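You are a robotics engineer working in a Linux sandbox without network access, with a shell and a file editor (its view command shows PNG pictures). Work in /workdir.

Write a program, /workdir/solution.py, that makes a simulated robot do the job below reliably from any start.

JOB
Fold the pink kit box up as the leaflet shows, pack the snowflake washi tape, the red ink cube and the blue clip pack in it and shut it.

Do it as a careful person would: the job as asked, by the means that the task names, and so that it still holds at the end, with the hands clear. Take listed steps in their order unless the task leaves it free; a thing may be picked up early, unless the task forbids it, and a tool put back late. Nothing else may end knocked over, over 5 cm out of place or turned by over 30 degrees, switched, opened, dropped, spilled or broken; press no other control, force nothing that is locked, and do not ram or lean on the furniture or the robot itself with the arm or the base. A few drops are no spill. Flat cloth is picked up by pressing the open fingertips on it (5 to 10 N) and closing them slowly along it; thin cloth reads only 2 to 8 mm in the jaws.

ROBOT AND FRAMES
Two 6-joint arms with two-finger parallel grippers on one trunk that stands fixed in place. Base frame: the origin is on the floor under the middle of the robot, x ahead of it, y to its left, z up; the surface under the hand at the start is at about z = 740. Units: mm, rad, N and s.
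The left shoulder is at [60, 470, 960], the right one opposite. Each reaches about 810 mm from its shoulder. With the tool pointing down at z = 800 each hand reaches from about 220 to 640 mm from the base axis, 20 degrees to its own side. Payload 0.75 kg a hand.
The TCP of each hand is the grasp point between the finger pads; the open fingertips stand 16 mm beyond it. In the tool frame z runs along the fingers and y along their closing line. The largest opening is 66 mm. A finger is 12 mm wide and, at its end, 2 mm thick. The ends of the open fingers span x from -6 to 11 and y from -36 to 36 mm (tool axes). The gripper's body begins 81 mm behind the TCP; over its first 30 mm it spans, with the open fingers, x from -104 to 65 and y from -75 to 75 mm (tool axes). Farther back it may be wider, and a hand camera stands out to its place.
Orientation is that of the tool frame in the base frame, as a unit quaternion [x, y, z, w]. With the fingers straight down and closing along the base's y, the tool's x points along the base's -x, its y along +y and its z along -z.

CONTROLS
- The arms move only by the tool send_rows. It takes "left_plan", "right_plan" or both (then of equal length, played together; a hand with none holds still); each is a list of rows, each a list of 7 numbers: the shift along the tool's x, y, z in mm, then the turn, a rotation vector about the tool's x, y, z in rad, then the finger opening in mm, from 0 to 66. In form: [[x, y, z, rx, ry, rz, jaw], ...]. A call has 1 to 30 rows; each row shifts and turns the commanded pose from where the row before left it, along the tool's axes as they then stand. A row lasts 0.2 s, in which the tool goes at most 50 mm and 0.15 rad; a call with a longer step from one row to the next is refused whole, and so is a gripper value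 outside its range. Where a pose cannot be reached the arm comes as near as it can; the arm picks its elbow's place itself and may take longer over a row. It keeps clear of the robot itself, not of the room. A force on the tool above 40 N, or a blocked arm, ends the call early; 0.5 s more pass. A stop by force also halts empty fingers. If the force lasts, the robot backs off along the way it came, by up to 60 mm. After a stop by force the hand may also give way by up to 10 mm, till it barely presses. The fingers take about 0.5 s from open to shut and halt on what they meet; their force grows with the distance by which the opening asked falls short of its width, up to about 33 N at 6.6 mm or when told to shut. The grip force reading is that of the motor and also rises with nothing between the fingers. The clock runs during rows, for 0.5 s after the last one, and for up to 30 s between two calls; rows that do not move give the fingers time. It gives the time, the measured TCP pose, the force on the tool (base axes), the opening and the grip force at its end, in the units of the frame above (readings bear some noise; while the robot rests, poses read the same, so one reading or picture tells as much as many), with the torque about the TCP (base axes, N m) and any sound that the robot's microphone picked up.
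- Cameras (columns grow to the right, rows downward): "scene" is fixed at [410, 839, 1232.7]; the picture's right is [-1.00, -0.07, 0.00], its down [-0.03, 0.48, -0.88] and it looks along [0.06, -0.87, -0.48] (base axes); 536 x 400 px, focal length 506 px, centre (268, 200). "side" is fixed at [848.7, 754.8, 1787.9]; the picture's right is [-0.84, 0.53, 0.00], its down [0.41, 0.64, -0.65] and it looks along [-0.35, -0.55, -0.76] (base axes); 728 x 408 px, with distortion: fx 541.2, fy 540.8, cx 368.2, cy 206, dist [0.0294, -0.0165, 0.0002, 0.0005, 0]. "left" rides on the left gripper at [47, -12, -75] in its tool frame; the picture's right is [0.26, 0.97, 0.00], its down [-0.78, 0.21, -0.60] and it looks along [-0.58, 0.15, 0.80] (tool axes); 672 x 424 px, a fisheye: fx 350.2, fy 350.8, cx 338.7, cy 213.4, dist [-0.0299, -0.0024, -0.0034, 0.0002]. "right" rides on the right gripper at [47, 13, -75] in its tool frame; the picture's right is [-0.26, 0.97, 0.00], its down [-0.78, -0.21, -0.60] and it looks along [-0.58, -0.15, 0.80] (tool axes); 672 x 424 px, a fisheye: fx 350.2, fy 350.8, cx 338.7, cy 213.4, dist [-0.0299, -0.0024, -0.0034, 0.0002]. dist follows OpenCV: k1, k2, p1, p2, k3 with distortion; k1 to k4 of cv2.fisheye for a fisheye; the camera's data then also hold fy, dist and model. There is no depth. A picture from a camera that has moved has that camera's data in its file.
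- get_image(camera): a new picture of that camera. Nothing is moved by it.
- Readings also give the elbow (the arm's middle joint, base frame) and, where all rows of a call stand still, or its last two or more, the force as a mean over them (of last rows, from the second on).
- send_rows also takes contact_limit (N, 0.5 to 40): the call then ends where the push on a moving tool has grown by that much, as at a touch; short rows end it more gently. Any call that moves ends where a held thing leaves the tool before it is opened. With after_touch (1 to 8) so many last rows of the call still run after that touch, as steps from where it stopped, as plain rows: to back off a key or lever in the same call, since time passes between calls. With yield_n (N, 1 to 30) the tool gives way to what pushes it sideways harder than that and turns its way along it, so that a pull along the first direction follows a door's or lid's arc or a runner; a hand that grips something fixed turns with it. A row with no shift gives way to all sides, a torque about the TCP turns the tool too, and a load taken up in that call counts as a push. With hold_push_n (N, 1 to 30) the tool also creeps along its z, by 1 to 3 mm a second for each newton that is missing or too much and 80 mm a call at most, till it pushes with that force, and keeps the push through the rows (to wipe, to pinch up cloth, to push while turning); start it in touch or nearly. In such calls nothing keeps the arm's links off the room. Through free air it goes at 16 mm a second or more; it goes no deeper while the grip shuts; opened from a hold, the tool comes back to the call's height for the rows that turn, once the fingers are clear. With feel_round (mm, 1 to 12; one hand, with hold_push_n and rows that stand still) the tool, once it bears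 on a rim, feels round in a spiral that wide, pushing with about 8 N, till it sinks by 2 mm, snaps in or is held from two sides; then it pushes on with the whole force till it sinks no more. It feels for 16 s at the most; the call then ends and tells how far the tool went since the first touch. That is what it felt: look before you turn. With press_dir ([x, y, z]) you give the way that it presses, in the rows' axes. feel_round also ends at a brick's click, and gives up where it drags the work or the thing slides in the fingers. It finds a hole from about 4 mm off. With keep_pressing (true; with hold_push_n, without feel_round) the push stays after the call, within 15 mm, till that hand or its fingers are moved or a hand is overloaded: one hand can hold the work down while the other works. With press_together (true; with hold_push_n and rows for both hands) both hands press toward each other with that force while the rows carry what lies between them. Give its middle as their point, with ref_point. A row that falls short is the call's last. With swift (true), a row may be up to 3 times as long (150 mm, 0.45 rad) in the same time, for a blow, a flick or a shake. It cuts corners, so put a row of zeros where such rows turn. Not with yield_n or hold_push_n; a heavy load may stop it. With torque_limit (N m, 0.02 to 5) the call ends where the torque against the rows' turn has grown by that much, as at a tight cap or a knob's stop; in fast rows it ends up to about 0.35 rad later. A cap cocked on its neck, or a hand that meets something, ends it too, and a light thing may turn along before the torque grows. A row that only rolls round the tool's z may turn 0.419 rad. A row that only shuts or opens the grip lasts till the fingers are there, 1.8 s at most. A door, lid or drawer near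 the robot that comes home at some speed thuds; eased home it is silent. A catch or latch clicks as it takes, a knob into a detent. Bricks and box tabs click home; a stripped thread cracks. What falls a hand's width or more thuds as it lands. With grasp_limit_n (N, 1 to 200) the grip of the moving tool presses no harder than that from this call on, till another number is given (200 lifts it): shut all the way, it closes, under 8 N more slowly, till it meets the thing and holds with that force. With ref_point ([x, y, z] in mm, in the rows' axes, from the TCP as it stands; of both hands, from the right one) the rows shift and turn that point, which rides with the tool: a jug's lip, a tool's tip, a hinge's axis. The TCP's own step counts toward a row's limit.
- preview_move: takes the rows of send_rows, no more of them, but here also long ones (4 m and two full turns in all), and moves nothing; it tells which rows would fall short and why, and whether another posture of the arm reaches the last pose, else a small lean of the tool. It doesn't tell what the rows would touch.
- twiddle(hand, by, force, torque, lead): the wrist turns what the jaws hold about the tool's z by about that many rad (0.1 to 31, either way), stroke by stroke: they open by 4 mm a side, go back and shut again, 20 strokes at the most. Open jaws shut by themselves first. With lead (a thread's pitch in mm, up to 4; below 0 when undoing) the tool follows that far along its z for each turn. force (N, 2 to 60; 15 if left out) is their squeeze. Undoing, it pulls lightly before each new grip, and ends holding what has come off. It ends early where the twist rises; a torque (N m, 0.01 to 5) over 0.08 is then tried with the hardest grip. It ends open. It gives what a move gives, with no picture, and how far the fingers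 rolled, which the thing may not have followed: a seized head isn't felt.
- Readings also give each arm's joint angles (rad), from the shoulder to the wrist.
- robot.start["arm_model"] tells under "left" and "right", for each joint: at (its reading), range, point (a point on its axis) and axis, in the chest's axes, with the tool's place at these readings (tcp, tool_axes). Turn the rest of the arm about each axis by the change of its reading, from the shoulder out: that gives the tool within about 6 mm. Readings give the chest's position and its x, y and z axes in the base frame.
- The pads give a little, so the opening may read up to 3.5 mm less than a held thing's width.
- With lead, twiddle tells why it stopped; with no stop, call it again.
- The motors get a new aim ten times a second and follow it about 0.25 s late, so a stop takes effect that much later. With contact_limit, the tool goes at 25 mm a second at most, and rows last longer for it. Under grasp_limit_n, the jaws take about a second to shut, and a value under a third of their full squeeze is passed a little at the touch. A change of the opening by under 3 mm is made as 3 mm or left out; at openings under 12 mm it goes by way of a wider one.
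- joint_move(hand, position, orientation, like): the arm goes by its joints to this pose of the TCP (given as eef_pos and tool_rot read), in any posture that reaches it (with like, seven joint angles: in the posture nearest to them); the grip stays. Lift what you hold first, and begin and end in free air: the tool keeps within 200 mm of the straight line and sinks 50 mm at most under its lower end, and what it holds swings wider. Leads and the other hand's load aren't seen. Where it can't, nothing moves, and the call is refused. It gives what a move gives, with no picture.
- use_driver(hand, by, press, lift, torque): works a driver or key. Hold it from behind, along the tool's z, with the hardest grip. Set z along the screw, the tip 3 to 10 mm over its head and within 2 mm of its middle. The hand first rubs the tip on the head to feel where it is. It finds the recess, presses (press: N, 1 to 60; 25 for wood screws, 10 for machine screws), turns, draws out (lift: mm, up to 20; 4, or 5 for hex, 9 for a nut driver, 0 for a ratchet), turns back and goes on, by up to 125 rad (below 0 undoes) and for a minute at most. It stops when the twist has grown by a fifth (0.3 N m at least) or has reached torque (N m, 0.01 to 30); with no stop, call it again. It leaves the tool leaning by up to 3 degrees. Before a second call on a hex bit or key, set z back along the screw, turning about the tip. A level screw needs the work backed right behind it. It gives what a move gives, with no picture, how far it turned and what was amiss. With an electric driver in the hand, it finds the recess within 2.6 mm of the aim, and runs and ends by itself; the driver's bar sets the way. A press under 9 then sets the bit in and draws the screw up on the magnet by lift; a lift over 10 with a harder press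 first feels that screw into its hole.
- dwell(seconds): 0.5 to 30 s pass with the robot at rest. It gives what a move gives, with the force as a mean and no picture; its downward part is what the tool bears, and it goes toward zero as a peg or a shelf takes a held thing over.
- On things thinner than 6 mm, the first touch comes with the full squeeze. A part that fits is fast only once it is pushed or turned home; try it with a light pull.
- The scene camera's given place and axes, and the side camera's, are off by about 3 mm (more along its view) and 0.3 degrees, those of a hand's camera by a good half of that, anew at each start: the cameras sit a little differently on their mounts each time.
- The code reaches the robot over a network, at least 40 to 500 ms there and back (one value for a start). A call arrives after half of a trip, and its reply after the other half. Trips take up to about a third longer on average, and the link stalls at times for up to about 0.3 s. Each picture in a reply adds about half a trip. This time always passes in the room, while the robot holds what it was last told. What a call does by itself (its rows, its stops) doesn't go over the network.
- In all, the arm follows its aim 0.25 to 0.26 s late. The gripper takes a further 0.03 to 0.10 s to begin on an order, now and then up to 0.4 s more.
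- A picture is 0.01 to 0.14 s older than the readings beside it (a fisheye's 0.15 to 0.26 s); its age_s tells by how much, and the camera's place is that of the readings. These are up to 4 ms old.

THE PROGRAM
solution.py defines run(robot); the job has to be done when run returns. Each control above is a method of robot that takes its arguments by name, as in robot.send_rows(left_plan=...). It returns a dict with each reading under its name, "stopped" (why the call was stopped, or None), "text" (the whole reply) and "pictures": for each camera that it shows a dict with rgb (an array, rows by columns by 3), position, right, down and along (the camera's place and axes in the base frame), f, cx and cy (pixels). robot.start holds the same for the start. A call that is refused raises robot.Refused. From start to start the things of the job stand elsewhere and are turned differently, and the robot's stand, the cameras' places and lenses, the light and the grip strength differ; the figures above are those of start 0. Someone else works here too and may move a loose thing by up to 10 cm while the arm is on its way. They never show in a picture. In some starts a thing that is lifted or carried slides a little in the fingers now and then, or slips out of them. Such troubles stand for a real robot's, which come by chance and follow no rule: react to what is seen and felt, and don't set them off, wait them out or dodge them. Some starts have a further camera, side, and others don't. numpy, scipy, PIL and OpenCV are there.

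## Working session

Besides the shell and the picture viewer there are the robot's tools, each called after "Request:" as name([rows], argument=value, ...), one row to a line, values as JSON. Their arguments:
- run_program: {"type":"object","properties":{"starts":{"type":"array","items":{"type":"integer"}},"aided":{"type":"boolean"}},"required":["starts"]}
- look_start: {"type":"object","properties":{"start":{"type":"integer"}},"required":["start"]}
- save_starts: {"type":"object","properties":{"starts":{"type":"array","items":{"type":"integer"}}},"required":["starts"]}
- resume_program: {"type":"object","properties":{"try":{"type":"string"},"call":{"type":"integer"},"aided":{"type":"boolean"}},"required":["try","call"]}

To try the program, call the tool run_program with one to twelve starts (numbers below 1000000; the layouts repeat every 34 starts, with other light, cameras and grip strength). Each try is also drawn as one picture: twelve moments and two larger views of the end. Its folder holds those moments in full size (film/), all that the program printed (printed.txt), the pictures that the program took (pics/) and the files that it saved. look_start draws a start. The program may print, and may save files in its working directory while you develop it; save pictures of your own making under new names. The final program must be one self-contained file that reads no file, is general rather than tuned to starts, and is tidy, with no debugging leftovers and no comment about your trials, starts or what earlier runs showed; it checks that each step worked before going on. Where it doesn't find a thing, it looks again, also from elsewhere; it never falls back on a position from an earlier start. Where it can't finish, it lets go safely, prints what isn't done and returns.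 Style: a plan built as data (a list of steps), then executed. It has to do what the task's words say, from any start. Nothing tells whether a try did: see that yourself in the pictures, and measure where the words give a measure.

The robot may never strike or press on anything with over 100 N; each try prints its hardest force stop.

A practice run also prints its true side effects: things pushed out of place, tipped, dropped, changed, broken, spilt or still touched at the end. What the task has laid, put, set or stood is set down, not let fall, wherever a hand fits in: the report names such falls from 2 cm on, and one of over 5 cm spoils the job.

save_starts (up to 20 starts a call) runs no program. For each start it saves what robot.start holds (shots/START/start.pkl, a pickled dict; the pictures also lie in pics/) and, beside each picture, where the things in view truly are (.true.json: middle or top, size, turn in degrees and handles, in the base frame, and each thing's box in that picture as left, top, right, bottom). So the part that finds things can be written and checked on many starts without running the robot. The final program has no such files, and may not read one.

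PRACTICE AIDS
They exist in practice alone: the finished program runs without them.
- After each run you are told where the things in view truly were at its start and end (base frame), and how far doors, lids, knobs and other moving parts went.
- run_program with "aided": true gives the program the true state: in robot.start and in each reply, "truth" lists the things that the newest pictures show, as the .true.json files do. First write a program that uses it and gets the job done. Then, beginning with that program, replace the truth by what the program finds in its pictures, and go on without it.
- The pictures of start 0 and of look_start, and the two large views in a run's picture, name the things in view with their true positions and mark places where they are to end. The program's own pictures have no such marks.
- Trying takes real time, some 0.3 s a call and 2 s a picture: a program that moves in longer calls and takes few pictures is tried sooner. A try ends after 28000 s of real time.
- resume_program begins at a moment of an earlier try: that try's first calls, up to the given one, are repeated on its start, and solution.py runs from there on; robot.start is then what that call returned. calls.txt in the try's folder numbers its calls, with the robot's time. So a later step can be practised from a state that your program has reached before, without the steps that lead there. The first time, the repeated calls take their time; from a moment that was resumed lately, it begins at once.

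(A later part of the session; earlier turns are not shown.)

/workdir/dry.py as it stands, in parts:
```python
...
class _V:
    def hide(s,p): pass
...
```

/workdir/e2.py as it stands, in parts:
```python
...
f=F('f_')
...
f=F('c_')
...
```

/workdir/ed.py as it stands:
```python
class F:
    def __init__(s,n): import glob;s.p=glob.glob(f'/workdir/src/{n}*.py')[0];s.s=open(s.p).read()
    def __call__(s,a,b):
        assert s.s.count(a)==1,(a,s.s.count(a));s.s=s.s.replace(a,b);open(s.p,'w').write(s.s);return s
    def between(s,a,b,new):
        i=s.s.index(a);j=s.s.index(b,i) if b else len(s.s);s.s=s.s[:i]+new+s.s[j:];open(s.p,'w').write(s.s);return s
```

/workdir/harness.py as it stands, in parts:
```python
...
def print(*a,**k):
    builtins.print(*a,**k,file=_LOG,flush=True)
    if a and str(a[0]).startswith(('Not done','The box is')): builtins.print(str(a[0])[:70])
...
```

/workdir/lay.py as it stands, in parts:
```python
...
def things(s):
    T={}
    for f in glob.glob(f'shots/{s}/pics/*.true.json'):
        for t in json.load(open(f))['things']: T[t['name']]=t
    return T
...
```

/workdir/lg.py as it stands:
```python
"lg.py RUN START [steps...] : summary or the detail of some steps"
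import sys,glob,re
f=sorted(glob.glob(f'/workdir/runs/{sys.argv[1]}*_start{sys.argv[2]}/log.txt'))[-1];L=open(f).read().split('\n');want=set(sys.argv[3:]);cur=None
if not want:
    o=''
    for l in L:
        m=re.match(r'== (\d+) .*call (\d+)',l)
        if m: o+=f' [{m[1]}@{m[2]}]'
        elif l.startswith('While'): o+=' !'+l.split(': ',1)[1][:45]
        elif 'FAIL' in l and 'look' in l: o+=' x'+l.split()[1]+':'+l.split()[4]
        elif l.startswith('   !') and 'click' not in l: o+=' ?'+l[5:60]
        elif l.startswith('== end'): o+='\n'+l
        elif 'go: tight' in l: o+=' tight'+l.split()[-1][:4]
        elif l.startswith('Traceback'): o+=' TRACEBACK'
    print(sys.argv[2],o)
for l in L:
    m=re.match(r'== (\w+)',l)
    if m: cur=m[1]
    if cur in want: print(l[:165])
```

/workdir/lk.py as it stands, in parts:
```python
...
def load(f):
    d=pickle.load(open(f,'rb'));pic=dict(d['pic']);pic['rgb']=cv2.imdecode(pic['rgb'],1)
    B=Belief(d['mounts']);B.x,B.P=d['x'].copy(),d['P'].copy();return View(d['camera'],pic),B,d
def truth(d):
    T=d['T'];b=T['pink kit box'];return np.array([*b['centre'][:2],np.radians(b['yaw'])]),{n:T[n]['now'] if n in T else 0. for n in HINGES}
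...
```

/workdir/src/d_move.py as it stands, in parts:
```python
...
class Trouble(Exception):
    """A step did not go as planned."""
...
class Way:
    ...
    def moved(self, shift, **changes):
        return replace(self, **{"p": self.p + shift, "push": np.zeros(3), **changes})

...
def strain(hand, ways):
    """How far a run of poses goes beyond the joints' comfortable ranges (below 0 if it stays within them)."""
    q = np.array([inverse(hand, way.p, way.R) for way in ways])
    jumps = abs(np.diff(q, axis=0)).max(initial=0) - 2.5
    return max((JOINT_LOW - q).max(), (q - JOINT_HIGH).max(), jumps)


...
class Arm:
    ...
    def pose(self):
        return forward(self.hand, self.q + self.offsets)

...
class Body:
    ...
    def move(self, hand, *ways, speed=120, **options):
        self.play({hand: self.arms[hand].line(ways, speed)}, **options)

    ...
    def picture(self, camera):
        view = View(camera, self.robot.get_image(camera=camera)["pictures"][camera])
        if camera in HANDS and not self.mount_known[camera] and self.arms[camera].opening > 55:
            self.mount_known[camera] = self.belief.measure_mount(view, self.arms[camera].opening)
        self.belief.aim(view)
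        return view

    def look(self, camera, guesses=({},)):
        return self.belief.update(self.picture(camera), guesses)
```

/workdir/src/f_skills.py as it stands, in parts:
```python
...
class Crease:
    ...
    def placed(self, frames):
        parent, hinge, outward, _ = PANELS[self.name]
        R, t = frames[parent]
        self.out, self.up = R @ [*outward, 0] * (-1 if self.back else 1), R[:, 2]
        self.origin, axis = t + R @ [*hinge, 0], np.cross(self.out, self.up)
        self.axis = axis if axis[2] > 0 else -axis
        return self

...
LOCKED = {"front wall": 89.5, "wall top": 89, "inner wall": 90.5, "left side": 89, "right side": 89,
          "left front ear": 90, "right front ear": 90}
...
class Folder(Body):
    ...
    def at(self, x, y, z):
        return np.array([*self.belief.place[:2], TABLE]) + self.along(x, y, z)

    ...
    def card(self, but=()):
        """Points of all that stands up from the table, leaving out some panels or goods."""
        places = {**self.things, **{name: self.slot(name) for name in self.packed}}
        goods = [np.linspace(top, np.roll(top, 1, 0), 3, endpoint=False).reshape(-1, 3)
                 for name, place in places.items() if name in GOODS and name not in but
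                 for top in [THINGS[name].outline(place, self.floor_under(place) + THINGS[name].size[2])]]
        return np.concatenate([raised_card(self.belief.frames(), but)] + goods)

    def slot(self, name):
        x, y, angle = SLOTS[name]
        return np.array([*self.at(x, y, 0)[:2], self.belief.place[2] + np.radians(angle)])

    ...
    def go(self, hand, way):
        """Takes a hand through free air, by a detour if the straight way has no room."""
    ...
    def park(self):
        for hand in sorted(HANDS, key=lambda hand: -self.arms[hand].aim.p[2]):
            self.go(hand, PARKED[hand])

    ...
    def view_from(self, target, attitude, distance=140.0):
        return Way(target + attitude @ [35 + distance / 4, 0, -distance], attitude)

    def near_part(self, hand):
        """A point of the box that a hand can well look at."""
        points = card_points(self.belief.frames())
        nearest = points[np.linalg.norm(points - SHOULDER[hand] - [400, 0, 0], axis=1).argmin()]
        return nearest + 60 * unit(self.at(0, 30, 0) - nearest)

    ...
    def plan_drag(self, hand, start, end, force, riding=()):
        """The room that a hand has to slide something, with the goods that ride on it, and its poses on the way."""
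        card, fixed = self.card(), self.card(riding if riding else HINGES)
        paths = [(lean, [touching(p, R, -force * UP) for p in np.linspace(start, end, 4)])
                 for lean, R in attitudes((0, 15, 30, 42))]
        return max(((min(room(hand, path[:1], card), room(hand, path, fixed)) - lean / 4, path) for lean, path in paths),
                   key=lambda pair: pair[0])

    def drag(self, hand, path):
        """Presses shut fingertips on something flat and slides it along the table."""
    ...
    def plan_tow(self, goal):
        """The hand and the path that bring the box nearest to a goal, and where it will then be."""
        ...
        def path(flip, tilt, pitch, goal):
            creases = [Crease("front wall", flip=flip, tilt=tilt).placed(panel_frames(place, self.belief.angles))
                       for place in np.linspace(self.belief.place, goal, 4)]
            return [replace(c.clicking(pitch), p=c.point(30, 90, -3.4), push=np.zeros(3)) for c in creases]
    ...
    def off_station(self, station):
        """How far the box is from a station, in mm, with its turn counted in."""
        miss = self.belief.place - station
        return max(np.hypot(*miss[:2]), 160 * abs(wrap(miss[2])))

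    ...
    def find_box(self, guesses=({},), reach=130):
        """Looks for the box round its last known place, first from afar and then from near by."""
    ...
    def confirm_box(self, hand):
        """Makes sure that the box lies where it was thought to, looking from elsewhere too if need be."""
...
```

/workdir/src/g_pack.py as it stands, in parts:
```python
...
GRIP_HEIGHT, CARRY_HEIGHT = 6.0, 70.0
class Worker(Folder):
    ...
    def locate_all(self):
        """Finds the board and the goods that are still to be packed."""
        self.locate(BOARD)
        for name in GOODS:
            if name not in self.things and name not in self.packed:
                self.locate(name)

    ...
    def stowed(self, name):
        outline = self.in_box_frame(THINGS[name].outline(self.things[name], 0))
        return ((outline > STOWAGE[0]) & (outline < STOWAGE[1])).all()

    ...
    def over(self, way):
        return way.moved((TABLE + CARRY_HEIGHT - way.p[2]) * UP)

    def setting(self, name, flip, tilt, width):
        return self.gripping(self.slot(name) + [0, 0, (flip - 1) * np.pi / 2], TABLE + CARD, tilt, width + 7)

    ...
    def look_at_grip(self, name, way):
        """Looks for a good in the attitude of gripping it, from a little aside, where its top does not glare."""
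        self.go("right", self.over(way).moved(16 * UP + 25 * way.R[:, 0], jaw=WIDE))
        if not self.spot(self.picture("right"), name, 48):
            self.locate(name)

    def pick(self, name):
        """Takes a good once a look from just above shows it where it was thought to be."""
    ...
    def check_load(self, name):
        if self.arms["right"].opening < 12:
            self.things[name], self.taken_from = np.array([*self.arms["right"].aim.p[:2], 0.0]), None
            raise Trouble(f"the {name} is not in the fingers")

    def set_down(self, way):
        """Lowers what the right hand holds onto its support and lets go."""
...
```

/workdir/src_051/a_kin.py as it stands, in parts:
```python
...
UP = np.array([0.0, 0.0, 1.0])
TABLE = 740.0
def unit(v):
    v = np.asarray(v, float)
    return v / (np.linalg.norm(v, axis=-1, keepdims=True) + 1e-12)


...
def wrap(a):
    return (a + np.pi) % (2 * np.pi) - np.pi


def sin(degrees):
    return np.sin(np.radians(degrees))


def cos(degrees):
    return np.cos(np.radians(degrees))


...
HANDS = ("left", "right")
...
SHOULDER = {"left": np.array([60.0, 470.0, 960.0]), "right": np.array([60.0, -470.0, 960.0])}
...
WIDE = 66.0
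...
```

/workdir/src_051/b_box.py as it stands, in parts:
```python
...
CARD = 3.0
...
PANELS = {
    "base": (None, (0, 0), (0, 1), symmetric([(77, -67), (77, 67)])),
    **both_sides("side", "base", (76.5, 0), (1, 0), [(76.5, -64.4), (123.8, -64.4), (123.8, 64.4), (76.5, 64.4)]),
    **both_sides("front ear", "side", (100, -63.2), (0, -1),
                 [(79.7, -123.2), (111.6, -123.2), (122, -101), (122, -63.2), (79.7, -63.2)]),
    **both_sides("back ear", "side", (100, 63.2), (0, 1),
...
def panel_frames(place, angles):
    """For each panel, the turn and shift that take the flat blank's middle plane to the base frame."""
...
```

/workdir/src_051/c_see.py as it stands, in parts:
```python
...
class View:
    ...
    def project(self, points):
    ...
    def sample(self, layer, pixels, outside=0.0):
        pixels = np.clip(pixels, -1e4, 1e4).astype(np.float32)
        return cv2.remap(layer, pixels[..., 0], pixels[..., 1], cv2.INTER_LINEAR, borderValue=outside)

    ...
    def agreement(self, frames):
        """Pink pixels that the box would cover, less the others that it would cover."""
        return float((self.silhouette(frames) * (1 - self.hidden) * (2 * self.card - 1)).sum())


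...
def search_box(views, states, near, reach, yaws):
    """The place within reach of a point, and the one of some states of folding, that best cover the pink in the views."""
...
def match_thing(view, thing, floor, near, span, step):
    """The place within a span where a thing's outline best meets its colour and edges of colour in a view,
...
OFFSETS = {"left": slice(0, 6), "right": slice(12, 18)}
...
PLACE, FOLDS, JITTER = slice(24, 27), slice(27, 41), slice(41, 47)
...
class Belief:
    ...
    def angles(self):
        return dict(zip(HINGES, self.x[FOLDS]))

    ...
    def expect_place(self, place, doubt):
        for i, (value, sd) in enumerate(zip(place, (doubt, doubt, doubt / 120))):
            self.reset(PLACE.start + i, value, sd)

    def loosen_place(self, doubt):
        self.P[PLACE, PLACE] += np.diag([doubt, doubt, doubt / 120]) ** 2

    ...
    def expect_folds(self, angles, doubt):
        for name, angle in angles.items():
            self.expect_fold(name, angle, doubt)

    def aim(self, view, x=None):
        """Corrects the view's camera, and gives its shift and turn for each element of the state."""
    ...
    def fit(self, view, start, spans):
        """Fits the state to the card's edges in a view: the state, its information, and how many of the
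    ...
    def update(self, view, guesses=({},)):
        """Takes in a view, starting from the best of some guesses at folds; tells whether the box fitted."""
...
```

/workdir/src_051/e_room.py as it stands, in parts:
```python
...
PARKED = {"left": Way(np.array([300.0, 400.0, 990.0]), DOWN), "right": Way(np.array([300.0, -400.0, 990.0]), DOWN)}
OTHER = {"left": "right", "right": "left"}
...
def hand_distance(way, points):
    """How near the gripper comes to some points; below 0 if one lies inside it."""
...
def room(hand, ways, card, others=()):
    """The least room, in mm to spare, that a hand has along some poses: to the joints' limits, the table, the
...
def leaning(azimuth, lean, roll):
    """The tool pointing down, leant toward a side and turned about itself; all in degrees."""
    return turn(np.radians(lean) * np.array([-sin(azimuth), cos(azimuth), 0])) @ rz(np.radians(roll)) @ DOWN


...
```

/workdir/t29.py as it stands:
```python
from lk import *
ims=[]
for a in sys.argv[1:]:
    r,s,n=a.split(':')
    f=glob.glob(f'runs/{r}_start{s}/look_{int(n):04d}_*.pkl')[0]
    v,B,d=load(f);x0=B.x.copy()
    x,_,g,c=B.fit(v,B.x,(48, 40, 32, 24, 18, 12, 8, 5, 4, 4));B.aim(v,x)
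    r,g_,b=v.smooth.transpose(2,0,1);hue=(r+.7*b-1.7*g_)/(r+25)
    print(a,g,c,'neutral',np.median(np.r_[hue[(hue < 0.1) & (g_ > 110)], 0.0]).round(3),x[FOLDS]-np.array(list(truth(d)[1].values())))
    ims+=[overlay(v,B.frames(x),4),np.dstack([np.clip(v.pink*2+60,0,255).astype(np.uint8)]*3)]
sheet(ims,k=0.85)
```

```bash
cd /workdir; python lg.py 052 25 4 | cut -c1-150 | head -50; python lg.py 052 24 10 | cut -c1-150 | head -50
```

```text
== 4 start the right side: call 132 t 264 real 285
   MISCHIEF box 4 [-16.2  93.6  -0.2]
139 drag:1142 l 347,11,1 llw=0 |@-92,187,5 e -0,-1,1 F -2,-7,18 o0.0
140 drag:1144 l 348,65,-2  |@-79,250,5 e 3,1,1 F 1,-5,9 o0.0
141 drag:1144 l 347,109,-4  |@-70,305,5 e 1,2,-0 F 1,-6,10 o0.0
142 drag:1146 l 347,110,-4  |@-70,305,4 e 2,2,-0 F 2,4,9 o0.0
   look 144 scene ok 277/283 s2 [-3.8  2.7  0.1] 
146 moved 346,109,-4 
151 drag:1142 r 346,109,-4  |@1,-143,2 e 1,-1,-2 F -6,-0,7 o0.0
   ! 152 stops so far: 1, the hardest at 41 N | stopped in row 5 (right hand): the force on the tool passed its limit at 41 N (the readings are from a
152 drag:1144 r 346,109,-4  |@24,-133,1 e 0,0,0 F 4,3,2 o0.1
While trying to start the right side: the move was stopped: stopped in row 5 (right hand): the force on the tool passed its limit at 41 N (the reading
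   re-anchor [ -3.4  29.6 -16.8   1.5   7.2 -10.5]
   re-anchor [ 6.1  0.8 -2.4  2.8  4.9  6.1]
   look 159 scene ok 316/325 s0 [0.6 2.6 0.2] 
   look 159 side ok 325/329 s1 [0.7 0.8 0.2] 
   look 161 left ok 214/212 s1 [2.9 0.4 0.3] 
166 drag:1142 r 347,109,-4  |@0,-142,4 e 0,0,0 F -6,3,15 o0.0
167 drag:1144 r 392,69,0  |@64,-181,5 e 1,-1,1 F -6,1,13 o0.0
168 drag:1144 r 436,30,3  |@123,-219,5 e 3,-3,0 F -7,1,12 o0.0
169 drag:1146 r 436,30,3  |@122,-220,4 e 2,-3,-0 F -2,-4,13 o0.0
   look 171 scene ok 312/318 s0 [-1.5  3.   0.3] 
   look 173 right ok 112/111 s1 [0.8 0.8 0.4] 
178 drag:1142 l 436,31,3  |@-94,186,3 e -2,-2,-0 F 7,-1,14 o0.0
179 drag:1144 l 417,39,5  |@-122,193,3 e -1,-0,1 F 5,-3,7 o0.0
180 drag:1146 l 416,39,5  |@-122,192,3 e -1,-1,0 F -1,-1,4 o0.0
   look 182 scene ok 285/293 s1 [1.8 3.1 0.4] 
   look 184 left ok 234/235 s0 [2.9 1.4 0.4] 
   plan 13 right ('right side', -1, 22)
   look 187 right ok 110/129 s0 [2.3 1.6 0.4] 
   look 191 right ok 95/113 s0 [2.3 1.8 0.5] 
195 find_edge:1326 r 416,39,5  |@-102,-0,9 e 3,-0,0 F -6,-4,4 o40.5
196 lift_edge:1340 r 430,40,5 z45 t35 rs=35 fw=1 bw=10 ls=21 rlw=4 |@-56,-3,131 e 3,-3,-3 F -1,0,-2 o40.2
197 lift_edge:1341 r 418,40,5 z17 t12 rs=12 fw=2 bw=2 ls=19 rlw=3 |@-93,-3,54 e 4,-3,1 F -2,-1,2 o40.5
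198 lift_edge:1342 r 417,39,5 z12 t8 rs=8 bw=1 ls=13 |@-107,-0,93 e 0,-0,0 F -0,-0,-2 o40.0
   look 202 right ok 106/133 s1 [2.  1.  0.1] ls=8/13
202 -> done 417,39,5 rs=10 fw=1 bw=-0 rlw=1
== 10 fold the right front ear in: call 250 t 542 real 596
   MISCHIEF box 10 [ 67.1 -30.6  -0.2]
257 drag:1142 l 359,20,3  |@-93,187,4 e -1,-1,0 F -7,1,14 o0.0
258 drag:1144 l 390,5,-8  |@-22,182,4 e -1,1,-0 F -7,3,15 o0.0
259 drag:1146 l 391,5,-8  |@-22,182,4 e -1,1,0 F -0,1,17 o0.0
   look 261 scene ok 266/290 s1 [ 4.8  2.8 -0.2] 
263 moved 391,5,-8 
   plan 13 right ('right front ear', 1, 0)
   look 266 right FAIL 22/218 s10 [-33.1  15.4  11. ] 
   look 268 right FAIL 22/268 s16 [-33.1  15.4  11. ] 
While trying to fold the right front ear in: the box is not where it was
   re-anchor [  -0.2   93.1 -178.     4.6   93.2   13.6]
   go: tight -101.80451396761211
   look 273 scene ok 316/340 s0 [ 5.8  4.  -0.1] 
   look 273 side ok 338/372 s2 [ 1.9  1.4 -0.2] 
   look 275 left ok 211/234 s3 [ 0.6  0.1 -0.1] rfe=59/-1
279 drag:1142 l 390,5,-8  |@-92,187,4 e 0,-1,-0 F 5,1,15 o0.0
280 drag:1144 l 365,17,3  |@-163,176,4 e -1,-2,-0 F 5,-0,8 o0.0
281 drag:1146 l 365,17,3  |@-163,175,4 e -1,-2,0 F -3,-1,8 o0.0
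   look 283 scene ok 210/233 s1 [5.5 4.  0.1] rfe=60/-1
   look 285 left ok 248/262 s3 [-0.7 -0.3 -0.2] rfe=60/-1
   plan 13 right ('right front ear', 1, 0)
   look 288 right FAIL 76/127 s1 [-0.7 -0.3 -0.2] rfe=60/-1
   look 290 right ok 202/212 s1 [-0.8  0.2  0.3] rfe=60/-1
   look 295 right ok 89/129 s1 [-1.1  1.2  0.4] rfe=60/-1
297 turn_roun:1415 r 365,17,3  |@38,-83,27 e -2,1,-0 F 1,1,-2 o0.0
While trying to fold the right front ear in: the fingers do not hold the card
   look 305 scene ok 323/329 s1 [6.9 4.1 0.4] 
   look 305 side ok 339/368 s1 [2.4 1.8 0.2] 
   look 307 left ok 219/248 s2 [0.9 1.5 0.1] 
   plan 9 right ('right front ear', 1, 0)
   look 310 right ok 208/212 s1 [-0.7  1.4  0.3] 
   look 314 right ok 182/183 s0 [-0.7  1.4  0.3] 
316 turn_roun:1415 r 365,17,3 rs=90 rfe=0 |@76,-105,27 e -0,0,-0 F 5,5,-1 o1.9
318 turn_roun:1417 r 365,17,3 rfe=146 |@52,-27,27 e -1,1,-0 F -4,-5,3 o1.9
320 turn_roun:1420 r 365,17,3 rs=90 rfe=88 |@35,-65,27 e -0,0,-0 F 3,3,0 o1.9
323 -> done 365,18,3 rs=81 rfe=86
```

```bash
cd /workdir; python lg.py 052 26 21 | cut -c1-150 | head -70; python lg.py 052 17 23 | cut -c1-150 | head -60; for s in 23 24 25 26 27 28 31 17; do python lg.py 052 $s | head -1 | grep -o "tight[-0-9.]*" | tr '\n' ' '; grep -c re-anchor runs/052_start$s/log.txt; done
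```

```text
== 21 pack the washi tape: call 600 t 1332 real 1452
604 carry_tra:1224 r 337,65,3 iw=89 |@1,-63,31 e 1,-0,-0 F -0,-2,4 o8.5
605 carry_tra:1226 r 353,15,2  |@15,-113,32 e 1,1,1 F 0,1,6 o8.5
   look 608 right ok 129/127 s0 [ 1.  -0.2  0.2] 
   spot 610 right board ok 0.67 [ 3.   1.3 -0.1] [317, -323, 744]
   spot 610 right washi tape ok 0.61 [  3.    0.3 157. ] [327, -395, 757]
   spot 610 right clip pack FAIL 0.21 [ 319.  -236.7    1.6] [316, -238, 757]
   spot 610 right ink cube FAIL 0.20 [ 312.  -314.7    1.8] [310, -316, 757]
   plan 19 [ 4.7 66.  -1.   0. ]
   spot 612 right washi tape ok 0.74 [  3.    0.3 157. ] [327, -395, 757]
615 pick:1796 r 353,15,2 wt=90 |@-43,-408,12 e -4,0,-2 F -1,-1,1 o40.4
616 pick:1797 r 353,15,2  |@-41,-408,71 e -1,1,1 F -0,0,-2 o40.4
   MISCHIEF drop washi tape 0.33069303747949913
617 pick:2063 r 353,15,2  |@-38,-272,68 e 0,0,-2 F -2,-2,0 o40.4
618 pick:2063 r 353,15,2  |@-37,-272,68 e 1,1,-2 F -1,-1,0 o48.4
619 pick:2063 r 353,15,2  |@-37,-270,69 e 1,3,-1 F -0,-0,0 o0.0
While trying to pack the washi tape: the washi tape is not in the fingers
   look 624 scene ok 85/87 s0 [5.  0.6 1.3] 
   look 624 side ok 310/379 s1 [2.7 1.6 0.6] 
   look 626 left ok 282/307 s1 [ 3.1 -0.5  0.6] 
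   spot 629 right board ok 0.71 [ 1.  -0.7 -0.1] [317, -323, 744]
   spot 629 right washi tape ok 0.67 [  4.7   1.9 162. ] [333, -262, 769]
   spot 629 right clip pack ok 0.79 [ 2.  -0.7 84.5] [316, -238, 757]
   spot 629 right ink cube ok 0.91 [ 1.   0.3 90.1] [310, -316, 757]
   plan 18 [ 0.5 66.   1.   0. ]
   spot 631 right washi tape ok 0.68 [  0.7   0.9 162. ] [333, -262, 769]
634 pick:1796 r 353,15,2  |@-38,-275,11 e -3,-0,-3 F 0,0,1 o38.5
635 pick:1797 r 353,15,2  |@-35,-274,69 e -0,0,-1 F -1,-0,-2 o38.5
636 pack:1820 r 353,15,2  |@-34,3,71 e 0,1,1 F -3,-3,1 o38.5
   look 637 right ok 71/92 s0 [1.9 0.1 0.4] 
638 set_down:1808 r 353,15,2  |@-35,1,25 e -1,-1,1 F -0,-2,0 o38.5
639 set_down:1809 r 353,15,2  |@-37,0,9 e -3,-2,-0 F -1,-2,1 o38.5
640 set_down:1810 r 353,15,2  |@-37,1,7 e -3,-1,-2 F -0,-3,1 o46.2
641 set_down:1812 r 353,15,2  |@-36,5,72 e -2,3,2 F 1,-0,-1 o46.2
   spot 643 right washi tape ok 0.67 [ 0.8 -1.3 88. ] [303, 12, 752]
While trying to pack the washi tape: the washi tape does not lie in its slot
   look 649 scene ok 89/89 s0 [4.9 0.9 1.3] 
   look 649 side ok 325/379 s1 [2.1 1.7 0.5] 
   look 651 left ok 286/308 s1 [ 2.9 -0.5  0.5] 
   spot 654 right board ok 0.73 [ 1.  -0.7 -0.1] [317, -323, 744]
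   spot 654 right washi tape FAIL 0.17 [303.8  10.7   0. ] [303, 12, 752]
   spot 654 right clip pack ok 0.80 [ 1.   0.3 92.4] [315, -238, 757]
   spot 654 right ink cube ok 0.92 [ 1.  -0.7 90.1] [310, -316, 757]
   plan 10 [ 1.6 66.   1.   0. ]
   spot 656 right washi tape ok 0.55 [ 1.8 -0.3 88. ] [303, 12, 752]
659 pick:1796 r 353,15,2  |@-52,-2,6 e -1,-1,-3 F -0,-1,2 o40.8
660 pick:1797 r 353,15,2  |@-50,2,70 e 1,2,-0 F -1,-0,-2 o40.8
661 pack:1820 r 353,15,2  |@-36,3,70 e -2,1,0 F -3,-4,-0 o40.8
   look 662 right ok 94/115 s0 [ 2.1 -0.2  0.6] 
663 set_down:1808 r 353,15,2  |@-35,0,21 e -1,-2,-3 F -3,-3,1 o40.8
664 set_down:1809 r 353,15,2  |@-34,2,9 e -0,0,-0 F -1,0,1 o40.8
665 set_down:1810 r 353,15,2  |@-35,1,6 e -1,-1,-3 F 1,0,1 o48.4
666 set_down:1812 r 353,15,2  |@-33,5,73 e 1,3,3 F 1,1,-2 o48.4
   spot 668 right washi tape ok 0.72 [ 2.  -0.7 85. ] [319, 15, 752]
668 -> done 353,15,2 
== 23 pack the ink cube: call 758 t 1524 real 1604
   MISCHIEF box 23 [-37.3  43.4   0.1]
763 carry_tra:1224 r 360,21,3 bw=32 iw=91 |@-1,-62,31 e -1,1,-0 F 1,1,6 o8.6
764 carry_tra:1226 r 326,64,9  |@-25,-18,31 e 3,-1,-1 F -2,-2,1 o8.6
767 moved 326,64,9 wt=89
   spot 769 right board ok 0.72 [-8.   2.7 -0.2] [346, -334, 744]
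   spot 769 right ink cube ok 0.88 [ -7.    2.7 179. ] [354, -335, 757]
   MISCHIEF good ink cube 47.53708494184928
   plan 13 [  3.1  60.   -1.  -14. ]
   spot 771 right ink cube ok 0.39 [ -6.    1.4 273.4] [354, -335, 757]
   plan 13 [  3.1  60.   -1.  -14. ]
   spot 773 right ink cube ok 0.44 [ -5.    1.4 179. ] [354, -335, 757]
776 pick:1796 r 326,64,9  |@-24,-353,11 e -2,1,-2 F 1,-0,2 o33.6
777 pick:1797 r 326,64,9  |@-21,-352,68 e -0,2,-2 F 0,-0,-2 o33.6
778 pack:1820 r 326,64,9  |@24,27,72 e -0,-2,2 F -3,-5,0 o33.6
   look 779 right FAIL 0/62 s0 [ 26.3 -43.2  -6.1] 
   look 780 scene ok 69/108 s16 [ 21.5 -42.5  -3.6] 
781 set_down:1808 r 326,64,9  |@25,29,26 e 1,-0,2 F -0,-0,1 o33.6
782 set_down:1809 r 328,66,10  |@27,33,25 e 3,3,17 F -4,-4,14 o33.6
783 set_down:1810 r 333,65,11  |@27,33,25 e 3,4,17 F 1,2,-1 o41.3
784 set_down:1812 r 333,65,11  |@24,29,73 e -0,0,3 F 0,0,-2 o41.3
   spot 786 right ink cube ok 0.82 [ -7.3  14.6 272.7] [379, 54, 771]
While trying to pack the ink cube: the ink cube does not lie in its slot
   look 791 scene FAIL 26/130 s2 [  15.  -173.    -5.6] 
   look 791 side FAIL 15/57 s1 [  15.  -173.    -5.6] 
   look 793 right FAIL 20/247 s1 [  15.  -173.    -5.6] 
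   look 795 right FAIL 0/136 s0 [  15.  -173.    -5.6] 
   look 798 left FAIL 7/283 s1 [  15.  -173.    -5.6] 
   look 800 left FAIL 12/198 s1 [  15.  -173.    -5.6] 
   look 809 left ok 242/284 s7 [-6.7  2.4 -0.1] 
813 carry_tra:1224 r 332,64,11 iw=92 |@-3,-66,29 e -3,-3,-3 F -4,-3,2 o8.6
814 carry_tra:1226 r 361,14,2  |@6,-119,29 e -2,1,-3 F 0,0,4 o8.6
   look 817 right ok 132/132 s0 [-6.1  2.5 -0.5] 
   spot 820 right board ok 0.73 [-4.   0.7 -0.2] [346, -334, 744]
   spot 820 right ink cube FAIL 0.00 [371.7  68.6   1.7] [405, -4, 771]
   plan 1 [  0.  60.  -1. -14.]
   spot 822 right ink cube ok 0.34 [  8.7   0.6 -22. ] [405, -4, 771]
   plan -23 [  0.  43.  -1. -14.]
   spot 824 right ink cube ok 0.98 [  4.7  -7.4 -89.4] [405, -4, 771]
   plan -16 [  1.6  60.   -1.  -14. ]
   spot 826 right ink cube ok 0.86 [-7.3 18.6 -1.7] [405, -4, 771]
   plan -9 [  0.  60.  -1. -14.]
   spot 828 right ink cube ok 0.98 [  9.7  -5.4 -89.4] [405, -4, 771]
831 pick:1796 r 364,-1,-1 bw=29 lid=28 wt=87 |@59,-30,5 e 0,-3,-3 F -1,-1,2 o30.4
832 pick:1797 r 364,-1,-1  |@60,-28,70 e 1,-0,-0 F -0,0,-0 o30.4
833 pack:1820 r 364,-1,-1  |@25,28,70 e 1,-1,0 F -4,-5,1 o30.4
   look 834 right ok 34/53 s1 [-7.3 15.4  1.4] 
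835 set_down:1808 r 364,-1,-1  |@23,27,20 e -1,-2,-3 F -1,-2,0 o30.4
836 set_down:1809 r 364,-1,-1  |@24,28,7 e 0,-1,-1 F 1,0,1 o30.4
837 set_down:1810 r 364,-1,-1  |@24,27,5 e 0,-3,-3 F -0,-1,2 o38.1
838 set_down:1812 r 364,-1,-1  |@25,28,69 e 1,-1,-1 F -0,0,-2 o38.1
   spot 840 right ink cube ok 0.75 [ -8.5   0.5 179.4] [388, 25, 752]
840 -> done 364,-1,-1 
3
tight-101 4
4
2
0
2
2
0
```

```bash
cd /workdir; cp -r src src_052; grep -h -A1 "pack:[0-9]* r" runs/05[012]_start*/log.txt | grep look | awk '{print $4,$5}' | sort | uniq -c | sort -k2,2 -k3,3n | awk '{printf "%s:%s ", $2,$3}'; echo; python t29.py 052:17:791 052:30:732; ls runs/052_start17/pics | grep 791
```

```text
FAIL:0/39 FAIL:0/62 FAIL:1/58 FAIL:1/72 FAIL:5/49 FAIL:22/31 FAIL:22/37 FAIL:23/36 FAIL:24/38 FAIL:65/117 ok:25/38 ok:27/33 ok:27/40 ok:27/45 ok:29/37 ok:30/41 ok:31/44 ok:34/46 ok:34/53 ok:38/50 ok:39/57 ok:40/51 ok:40/53 ok:44/57 ok:46/46 ok:48/50 ok:49/54 ok:51/52 ok:52/67 ok:53/55 ok:54/54 ok:54/56 ok:54/67 ok:55/55 ok:56/57 ok:58/58 ok:58/61 ok:59/71 ok:60/60 ok:60/67 ok:61/61 ok:63/65 ok:64/68 ok:66/68 ok:67/69 ok:70/69 ok:70/71 ok:71/92 ok:71/99 ok:75/90 ok:76/100 ok:81/107 ok:82/96 ok:83/122 ok:84/108 ok:84/112 ok:84/122 ok:86/106 ok:87/106 ok:87/108 ok:88/110 ok:90/112 ok:90/119 ok:91/114 ok:94/115 
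052:17:791 26 130 neutral -0.002 [ 0.3 -0.3  0.4  0.4  0.5  0.3 -0.7  0.2  0.3  1.9 -1.2 -0.8 -0.3  0.7]
052:30:732 25 147 neutral -0.053 [-0.3 -0.6  0.4  0.4  0.3  0.1 -0.7 -0.9  1.4 16.3 -4.1 -0.5 -0.5 -4.2]
791_right.json
791_right.png
```

View /workdir/v/a.png

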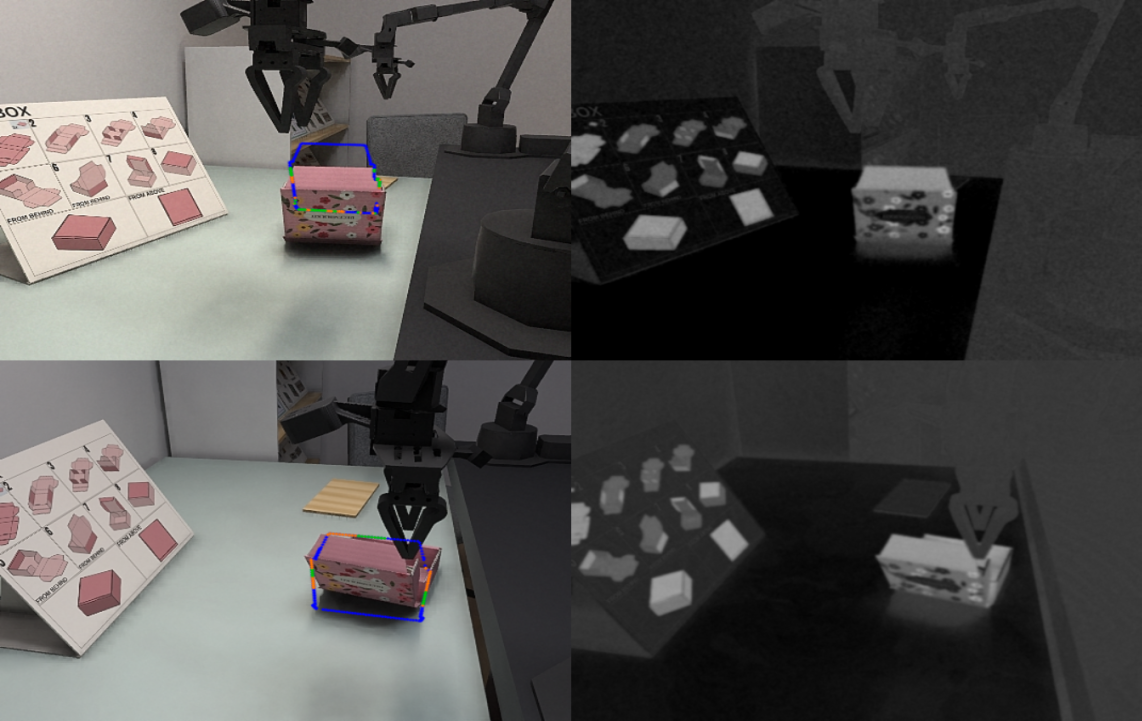

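```bash
cd /workdir; cat > t35.py <<'E'
"search_box regression on saved fixed-camera looks, from a wrong prior"
from lk import *
from multiprocessing import Pool
def one(f):
    v,B,d=load(f);p,a=truth(d);r=np.random.default_rng(len(f)+int(p[0]*7+p[1]));o=[]
    if abs(p[2])>0.8: return None
    a={n:(a[n] if n in d['T'] else B.angles[n]) for n in a}
    for k in range(3):
        t=r.uniform(0,6.3);near=p[:2]+r.uniform(30,100)*np.array([np.cos(t),np.sin(t)])
        place,_=search_box([v],[a],near,130,p[2]+r.uniform(-.3,.3)+np.radians(np.arange(-45,50,5)))
        B.x,B.P=d['x'].copy(),d['P'].copy();B.expect_folds(a,2);B.expect_place(place,12);ok=B.update(v);B.aim(v);v.eye,v.axes=v.given
        o.append((np.hypot(*(np.array(place[:2])-p[:2])),np.degrees(abs(wrap(place[2]-p[2]))),ok,np.hypot(*(B.place[:2]-p[:2]))))
    return f[5:],np.array(o),a['back wall']+a['lid']
if __name__=='__main__':
    cv2.setNumThreads(1)
    fs=sorted(f for r in sys.argv[1:] for c in('scene','side') for f in glob.glob(f'runs/{r}*/look_*_{c}.pkl'))
    R=[r for r in Pool(8).map(one,fs) if r]
    for c in('scene','side'):
      for up in(0,1):
        A=np.concatenate([r[1] for r in R if c in r[0] and (r[2]>30)==up])
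        print(c,up,len(A),'err',np.percentile(A[:,0],[50,80,95,100]),'yaw',np.percentile(A[:,1],[50,80,95,100]),'ok',A[:,2].mean().round(2),'after',np.percentile(A[:,3],[50,80,95,100]))
E
time python t35.py 049 050 051 052
```

```text
scene 0 75 err [ 8.5 12.5 16.8 23.3] yaw [1.2 1.9 2.8 3.1] ok 1.0 after [ 4.9  9.2 12.3 16.9]
scene 1 123 err [ 14.   62.4 168.5 197. ] yaw [ 2.3  6.5 12.3 28.5] ok 0.8 after [ 10.8  45.4 168.5 197. ]
side 0 24 err [ 6.6  9.8 11.9 13.9] yaw [1.  2.2 2.8 3.7] ok 1.0 after [ 4.2  7.4 12.2 14.1]
side 1 102 err [  5.8   8.6  15.1 103.4] yaw [ 1.8  3.1  6.  53.5] ok 0.89 after [  4.5   6.7   8.8 103.4]
real	0m28.107s
user	0m47.549s
sys	0m0.868s
```

```bash
cd /workdir; python - <<'E'
from ed import F
f=F('c_')
f.between('def search_box(','def match_thing(','''def ground_map(view, grid):
    """For each cell of a grid on the table, the pixels that it covers: counted for it if pink, else against it."""
    pixels = view.project(grid)
    down, across = np.gradient(pixels, axis=(0, 1))
    area = abs(down[..., 0] * across[..., 1] - down[..., 1] * across[..., 0])
    seen = (1 - view.sample(view.hidden, pixels, 1.0)) * (2 * view.sample(view.card, pixels) - 1)
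    return (seen * area / np.median(area)).astype(np.float32)


def search_box(views, states, near, reach, yaws):
    """The place within reach of a point, and the one of some states of folding, that best cover the pink in the views."""
    step, half = 4, 100
    x, y = np.meshgrid(np.arange(60, 860, step), np.arange(-560, 760, step), indexing="ij")
    grid = np.stack([x, y, np.full(x.shape, TABLE + CARD)], -1)
    unlikely = np.maximum(np.hypot(x - near[0], y - near[1]) - reach, 0) + np.maximum(abs(x - 405) - 185, 0)
    maps = [np.pad(ground_map(view, grid), half) for view in views]

    def match(centre, yaw, number):
        frames, score = panel_frames((*centre, yaw), states[number]), -40 * unlikely
        for view, seen in zip(views, maps):
            shadow = np.zeros((2 * half + 1,) * 2, np.float32)
            for name, (R, t) in frames.items():
                rays = np.insert(np.array(PANELS[name][3], float), 2, 0, 1) @ R.T + t - view.eye
                cast = view.eye + rays * ((TABLE + CARD - view.eye[2]) / np.minimum(rays[:, 2:], -20))
                cv2.fillPoly(shadow, [((cast[:, :2] - centre) / step + half).round()[:, ::-1].astype(np.int32)], 1)
            score = score + cv2.matchTemplate(seen, shadow, cv2.TM_CCORR)
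        i, j = np.unravel_index(score.argmax(), score.shape)
        return score[i, j], (*grid[i, j, :2], wrap(yaw)), number

    place = near
    for _ in range(2):
        _, place, number = max(match(place[:2], yaw, number) for number in range(len(states)) for yaw in yaws)
    return place, number


''')
E
time python t35.py 049 050 051 052
```

```text
scene 0 75 err [ 8.1 11.5 16.6 18.2] yaw [1.2 1.9 2.3 2.7] ok 1.0 after [ 4.8  8.9 11.9 16.5]
scene 1 123 err [ 10.   20.   44.5 184.5] yaw [ 1.7  2.9  4.2 10.3] ok 0.89 after [  7.6  12.8  25.2 184.5]
side 0 24 err [ 6.4  9.8 13.6 15.3] yaw [1.  2.2 2.8 3.7] ok 1.0 after [ 4.1  7.9 12.2 14.1]
side 1 102 err [ 5.   7.3 11.  87.2] yaw [ 1.5  2.5  3.6 53.5] ok 0.88 after [ 4.6  6.6  8.9 87.2]
real	0m54.458s
user	1m29.125s
sys	0m0.917s
```

```bash
cd /workdir; diff -rq src src_052; cat >> t35.py <<'E'
    for r in R:
        if r[1][:,0].max()>40: print(r[0],r[1][:,0],r[1][:,2],round(r[2]))
E
python t35.py 049 050 051 052
```

```text
Files src/c_see.py and src_052/c_see.py differ
scene 0 75 err [ 8.1 11.5 16.6 18.2] yaw [1.2 1.9 2.3 2.7] ok 1.0 after [ 4.8  8.9 11.9 16.5]
scene 1 123 err [ 10.   20.   44.5 184.5] yaw [ 1.7  2.9  4.2 10.3] ok 0.89 after [  7.6  12.8  25.2 184.5]
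side 0 24 err [ 6.4  9.8 13.6 15.3] yaw [1.  2.2 2.8 3.7] ok 1.0 after [ 4.1  7.9 12.2 14.1]
side 1 102 err [ 5.   7.3 11.  87.2] yaw [ 1.5  2.5  3.6 53.5] ok 0.88 after [ 4.6  6.6  8.9 87.2]
052_start17/look_0732_scene.pkl [40.8 44.7 40.8] [1. 1. 1.] 62
052_start17/look_0780_scene.pkl [ 40.4 184.5  48.4] [1. 0. 1.] 60
052_start17/look_0791_scene.pkl [47.4 42.4 46.3] [1. 1. 1.] 60
052_start26/look_0706_scene.pkl [38.2 62.1 62.1] [1. 0. 0.] 56
052_start27/look_0509_side.pkl [15.1  7.3 87.2] [0. 0. 0.] 76
```

```bash
cd /workdir; python - <<'E'
from ed import F
f=F('c_')
f.between('    def update(self, view, guesses=({},)):',None,'''    def try_guess(self, view, guess):
        """Fits a view from a guess at some folds without taking it in: a score, and what the fit gives."""
        before = self.x.copy(), self.P.copy()
        self.expect_folds(guess, 12)
        x, information, good, clear = self.fit(view, self.x, (48, 40, 32, 24, 18, 12, 8, 5, 4, 4))
        self.x, self.P = before
        self.aim(view, x)
        return view.agreement(self.frames(x)) + 60 * (2 * good - clear), x, information, good, clear

    def update(self, view, guesses=({},)):
        """Takes in a view, starting from the best of some guesses at folds; tells whether the box fitted."""
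        if view.camera in HANDS:
            drift = np.arange(len(self.x))[OFFSETS[view.camera]]
            self.P[drift, drift] += np.radians([0.06, 0.04, 0.04, 0.1, 0.1, 0.1]) ** 2
        _, x, information, good, clear = max((self.try_guess(view, guess) for guess in guesses), key=lambda fit: fit[0])
        self.quality = good, clear
        if good < max(25, 0.6 * clear):
            self.aim(view)
            return False
        self.x, self.P = x[:FOLDS.stop], np.linalg.inv(information)[:FOLDS.stop, :FOLDS.stop]
        self.aim(view, x)
        return True
''')
f=F('f_')
f('''        self.farthest, self.wing_folds, self.things, self.packed = None, {}, {}, []
''','''        self.farthest, self.wing_folds, self.things, self.packed = None, {}, {}, []
        self.folding = False
''')
f.between('    def calibrate(self, hand):','    def plan_drag(','''    def views_round(self, hand, target, distance=140.0):
        """Pictures of a place in three attitudes that differ."""
        self.go(OTHER[hand], PARKED[OTHER[hand]])
        toward = np.degrees(np.arctan2(*(SHOULDER[hand] - target)[1::-1]))
        for side, lean, roll in ((0, 10, 0), (70, 25, 70), (-70, 25, -70)):
            ways = [self.view_from(target, leaning(toward + side * k, lean + more, toward + 180 + roll * j), distance)
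                    .moved(back * np.array([cos(toward), sin(toward), 0.3]))
                    for back in (0, 70, 140, 210) for more in (0, 15) for k in (1, 0.5) for j in (1, 0.5)]
            way = next((way for way in ways if room(hand, [way], self.card(), [self.arms[OTHER[hand]].aim]) > 3), None)
            if way:
                self.go(hand, way)
                yield self.picture(hand)

    def calibrate(self, hand):
        """Looks at the box from several sides, which shows the offsets of the arm's joints."""
        if sum(map(self.belief.update, self.views_round(hand, self.near_part(hand)))) < 2:
            raise Trouble(f"the {hand} hand's camera does not show the box")

    def tell_folds(self, hand, guesses):
        """Looks from several sides which of some states of folding the box is in."""
        views = list(self.views_round(hand, self.at(0, 0, 30), 180))
        score = lambda guess: sum(self.belief.try_guess(view, guess)[0] for view in views)
        self.belief.expect_folds(max(guesses, key=score), 12)
        for view in views:
            self.belief.update(view)

''')
f('''        old, states = self.belief.place, [{**self.belief.angles, **guess} for guess in guesses]
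''','''        old, states = self.belief.place, [{**self.belief.angles, **guess} for guess in guesses]
        guesses = [{name: state[name] for name in set().union(*guesses)} for state in states]
''')
f('''self.near_part(hand))):
                    return
                self.go(hand, PARKED[hand])
        self.belief.expect_place(old, 12)
''','''self.near_part(hand))):
                    if len(guesses) > 1:
                        self.tell_folds(hand, guesses)
                    return
                self.go(hand, PARKED[hand])
        self.belief.expect_place(old, 12)
        self.belief.expect_folds(guesses[0], 12)
''')
f('''        self.belief.loosen_place(1.5)
        self.look(hand)
''','''        self.belief.loosen_place(1.5)
        self.look(hand)
        self.folding = True
''')
f('''        ready, *tips = ways(crease.placed(self.belief.frames()), along)
''','''        self.folding = True
        ready, *tips = ways(crease.placed(self.belief.frames()), along)
''')
f('''        hand, path, place = self.plan_tow(goal)
        self.drag(hand, path)
''','''        hand, path, place = self.plan_tow(goal)
        self.go(OTHER[hand], PARKED[OTHER[hand]])
        self.go(hand, path[0].moved(-110 * path[0].R[:, 2], jaw=WIDE))
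        self.confirm_box(hand)
        self.drag(hand, path)
''')
f('''        self.go(OTHER[hand], PARKED[OTHER[hand]])
        arm, way = self.arms[hand], unit(''','''        arm, way = self.arms[hand], unit(''')
f('''        self.go(hand, ways[0].moved(60 * UP, jaw=40))
        self.move(hand, ways[0].moved(0, jaw=40), speed=60, free=True)
''','''        self.go(hand, ways[0].moved(90 * UP, jaw=WIDE))
        self.confirm_box(hand)
        self.move(hand, ways[0].moved(45 * UP, jaw=40), ways[0].moved(0, jaw=40), speed=60, free=True)
''')
f=F('g_')
f('''        self.go("right", way.moved(-80 * way.R[:, 2], jaw=WIDE))
''','''        self.go("left", PARKED["left"])
        self.go("right", way.moved(-80 * way.R[:, 2], jaw=WIDE))
''')
f.between('    def set_down(self, way):',None,'''    def lower(self, way):
        """Lowers what the right hand holds, and tells whether it came all the way down."""
        shut = way.moved(0, jaw=0)
        self.move("right", self.over(shut), shut.moved(15 * UP), speed=70)
        self.move("right", shut, speed=25)
        return self.arms["right"].pose[0][2] < way.p[2] + 10

    def let_go(self, way):
        self.move("right", way, way, way, grasp_limit_n=200)
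        self.taken_from = None
        self.move("right", way.moved(25 * UP), self.over(way), speed=70)

    def box_below(self):
        """Looks past what the right hand holds, from higher up if need be, whether the box is where it was."""
        before, way = self.belief.place, self.arms["right"].aim
        self.belief.loosen_place(3)
        for lift in (0, 35, 70):
            if lift:
                self.move("right", way.moved(lift * unit(UP - [0, 0.5, 0])), speed=80)
            view, (tips, R) = self.picture("right"), self.arms["right"].pose
            view.hide(tips + np.array([(x, y, z) for x in (-32, 32) for y in (-28, 28) for z in (-18, 10)]) @ R.T)
            if self.belief.update(view):
                return self.off_station(before) < 15
        return False

    def pack(self, name):
        """Moves a good to its slot in the box and looks that it lies clear of where the wings and the flap will go."""
        self.locate_all()
        flip, tilt = self.pick(name)
        put = lambda: self.setting(name, flip, tilt, self.arms["right"].opening + 1)
        self.check_load(name)
        self.move("right", self.over(put()).moved(0, jaw=0), speed=110)
        self.check_load(name)
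        if not self.box_below():
            raise Trouble("the box is not where it was")
        self.check_load(name)
        way = put()
        if not self.lower(way):
            raise Trouble(f"the {name} does not come down on the box's floor")
        self.let_go(way)
        self.things[name] = self.slot(name)
        self.look_at_grip(name, way)
        if not self.stowed(name):
            raise Trouble(f"the {name} does not lie in its slot")
        self.packed.append(name)
        del self.things[name]

    def back_off(self):
        """Sets down what is carried, lets go of the card and takes both hands away."""
        if self.taken_from is not None:
            way, back = self.arms["right"].aim, self.taken_from
            self.move("right", way.moved(max(0.0, TABLE + CARRY_HEIGHT - way.p[2]) * UP))
            self.lower(back)
            self.let_go(back)
        for hand in sorted(HANDS, key=lambda hand: -self.arms[hand].aim.push[2]):
            way = self.arms[hand].aim
            if way.p[2] < TABLE + 60 or hand_distance(way, self.card()) < 40:
                way = way.moved(0, jaw=way.jaw if way.push[2] < -5 else max(way.jaw, 26))
                retreat = [way.moved(far * unit(UP * 0.5 - way.R[:, 2])) for far in (20, 45, 70)]
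                self.move(hand, way, way, *[way for way in retreat if strain(hand, [way]) < 0.15], speed=60, free=True)
        self.park()
''')
f=F('h_')
f('''    guesses = step.guesses or [{name: angle} for name in step.folds[:1] for angle in (0, 30, 60, 85)] or [{}]
''','''    guesses = step.guesses or [{name: angle} for name in step.folds[:1] for angle in (0, 30, 60, 85)]
''')
f('''                worker.find_box(guesses)
                troubled = False
''','''                worker.find_box([{}] + guesses if worker.folding else [{}])
            troubled = worker.folding = False
''')
f('''FAR, ("wall top", "inner wall"), 170),''','''FAR, ("wall top", "inner wall"), 170, guesses=UNROLLED + [LOCKED]),''')
f=F('f_')
f('''SHUT = {''','''UNROLLED = [{"front wall": 47, "wall top": 50, "inner wall": inner} for inner in (5, 30, 58)]
SHUT = {''')
E
grep -n "folding" src/*.py | head -20
```

```text
src/c_see.py:109:    """The place within reach of a point, and the one of some states of folding, that best cover the pink in the views."""
src/f_skills.py:159:        self.folding = False
src/f_skills.py:188:        """Points of raised card in each of some states of folding."""
src/f_skills.py:281:        """Looks from several sides which of some states of folding the box is in."""
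src/f_skills.py:469:        self.folding = True
src/f_skills.py:534:        self.folding = True
src/g_pack.py:108:        """Slides the board out of the room that folding takes."""
src/h_plan.py:62:                worker.find_box([{}] + guesses if worker.folding else [{}])
src/h_plan.py:63:            troubled = worker.folding = False
```

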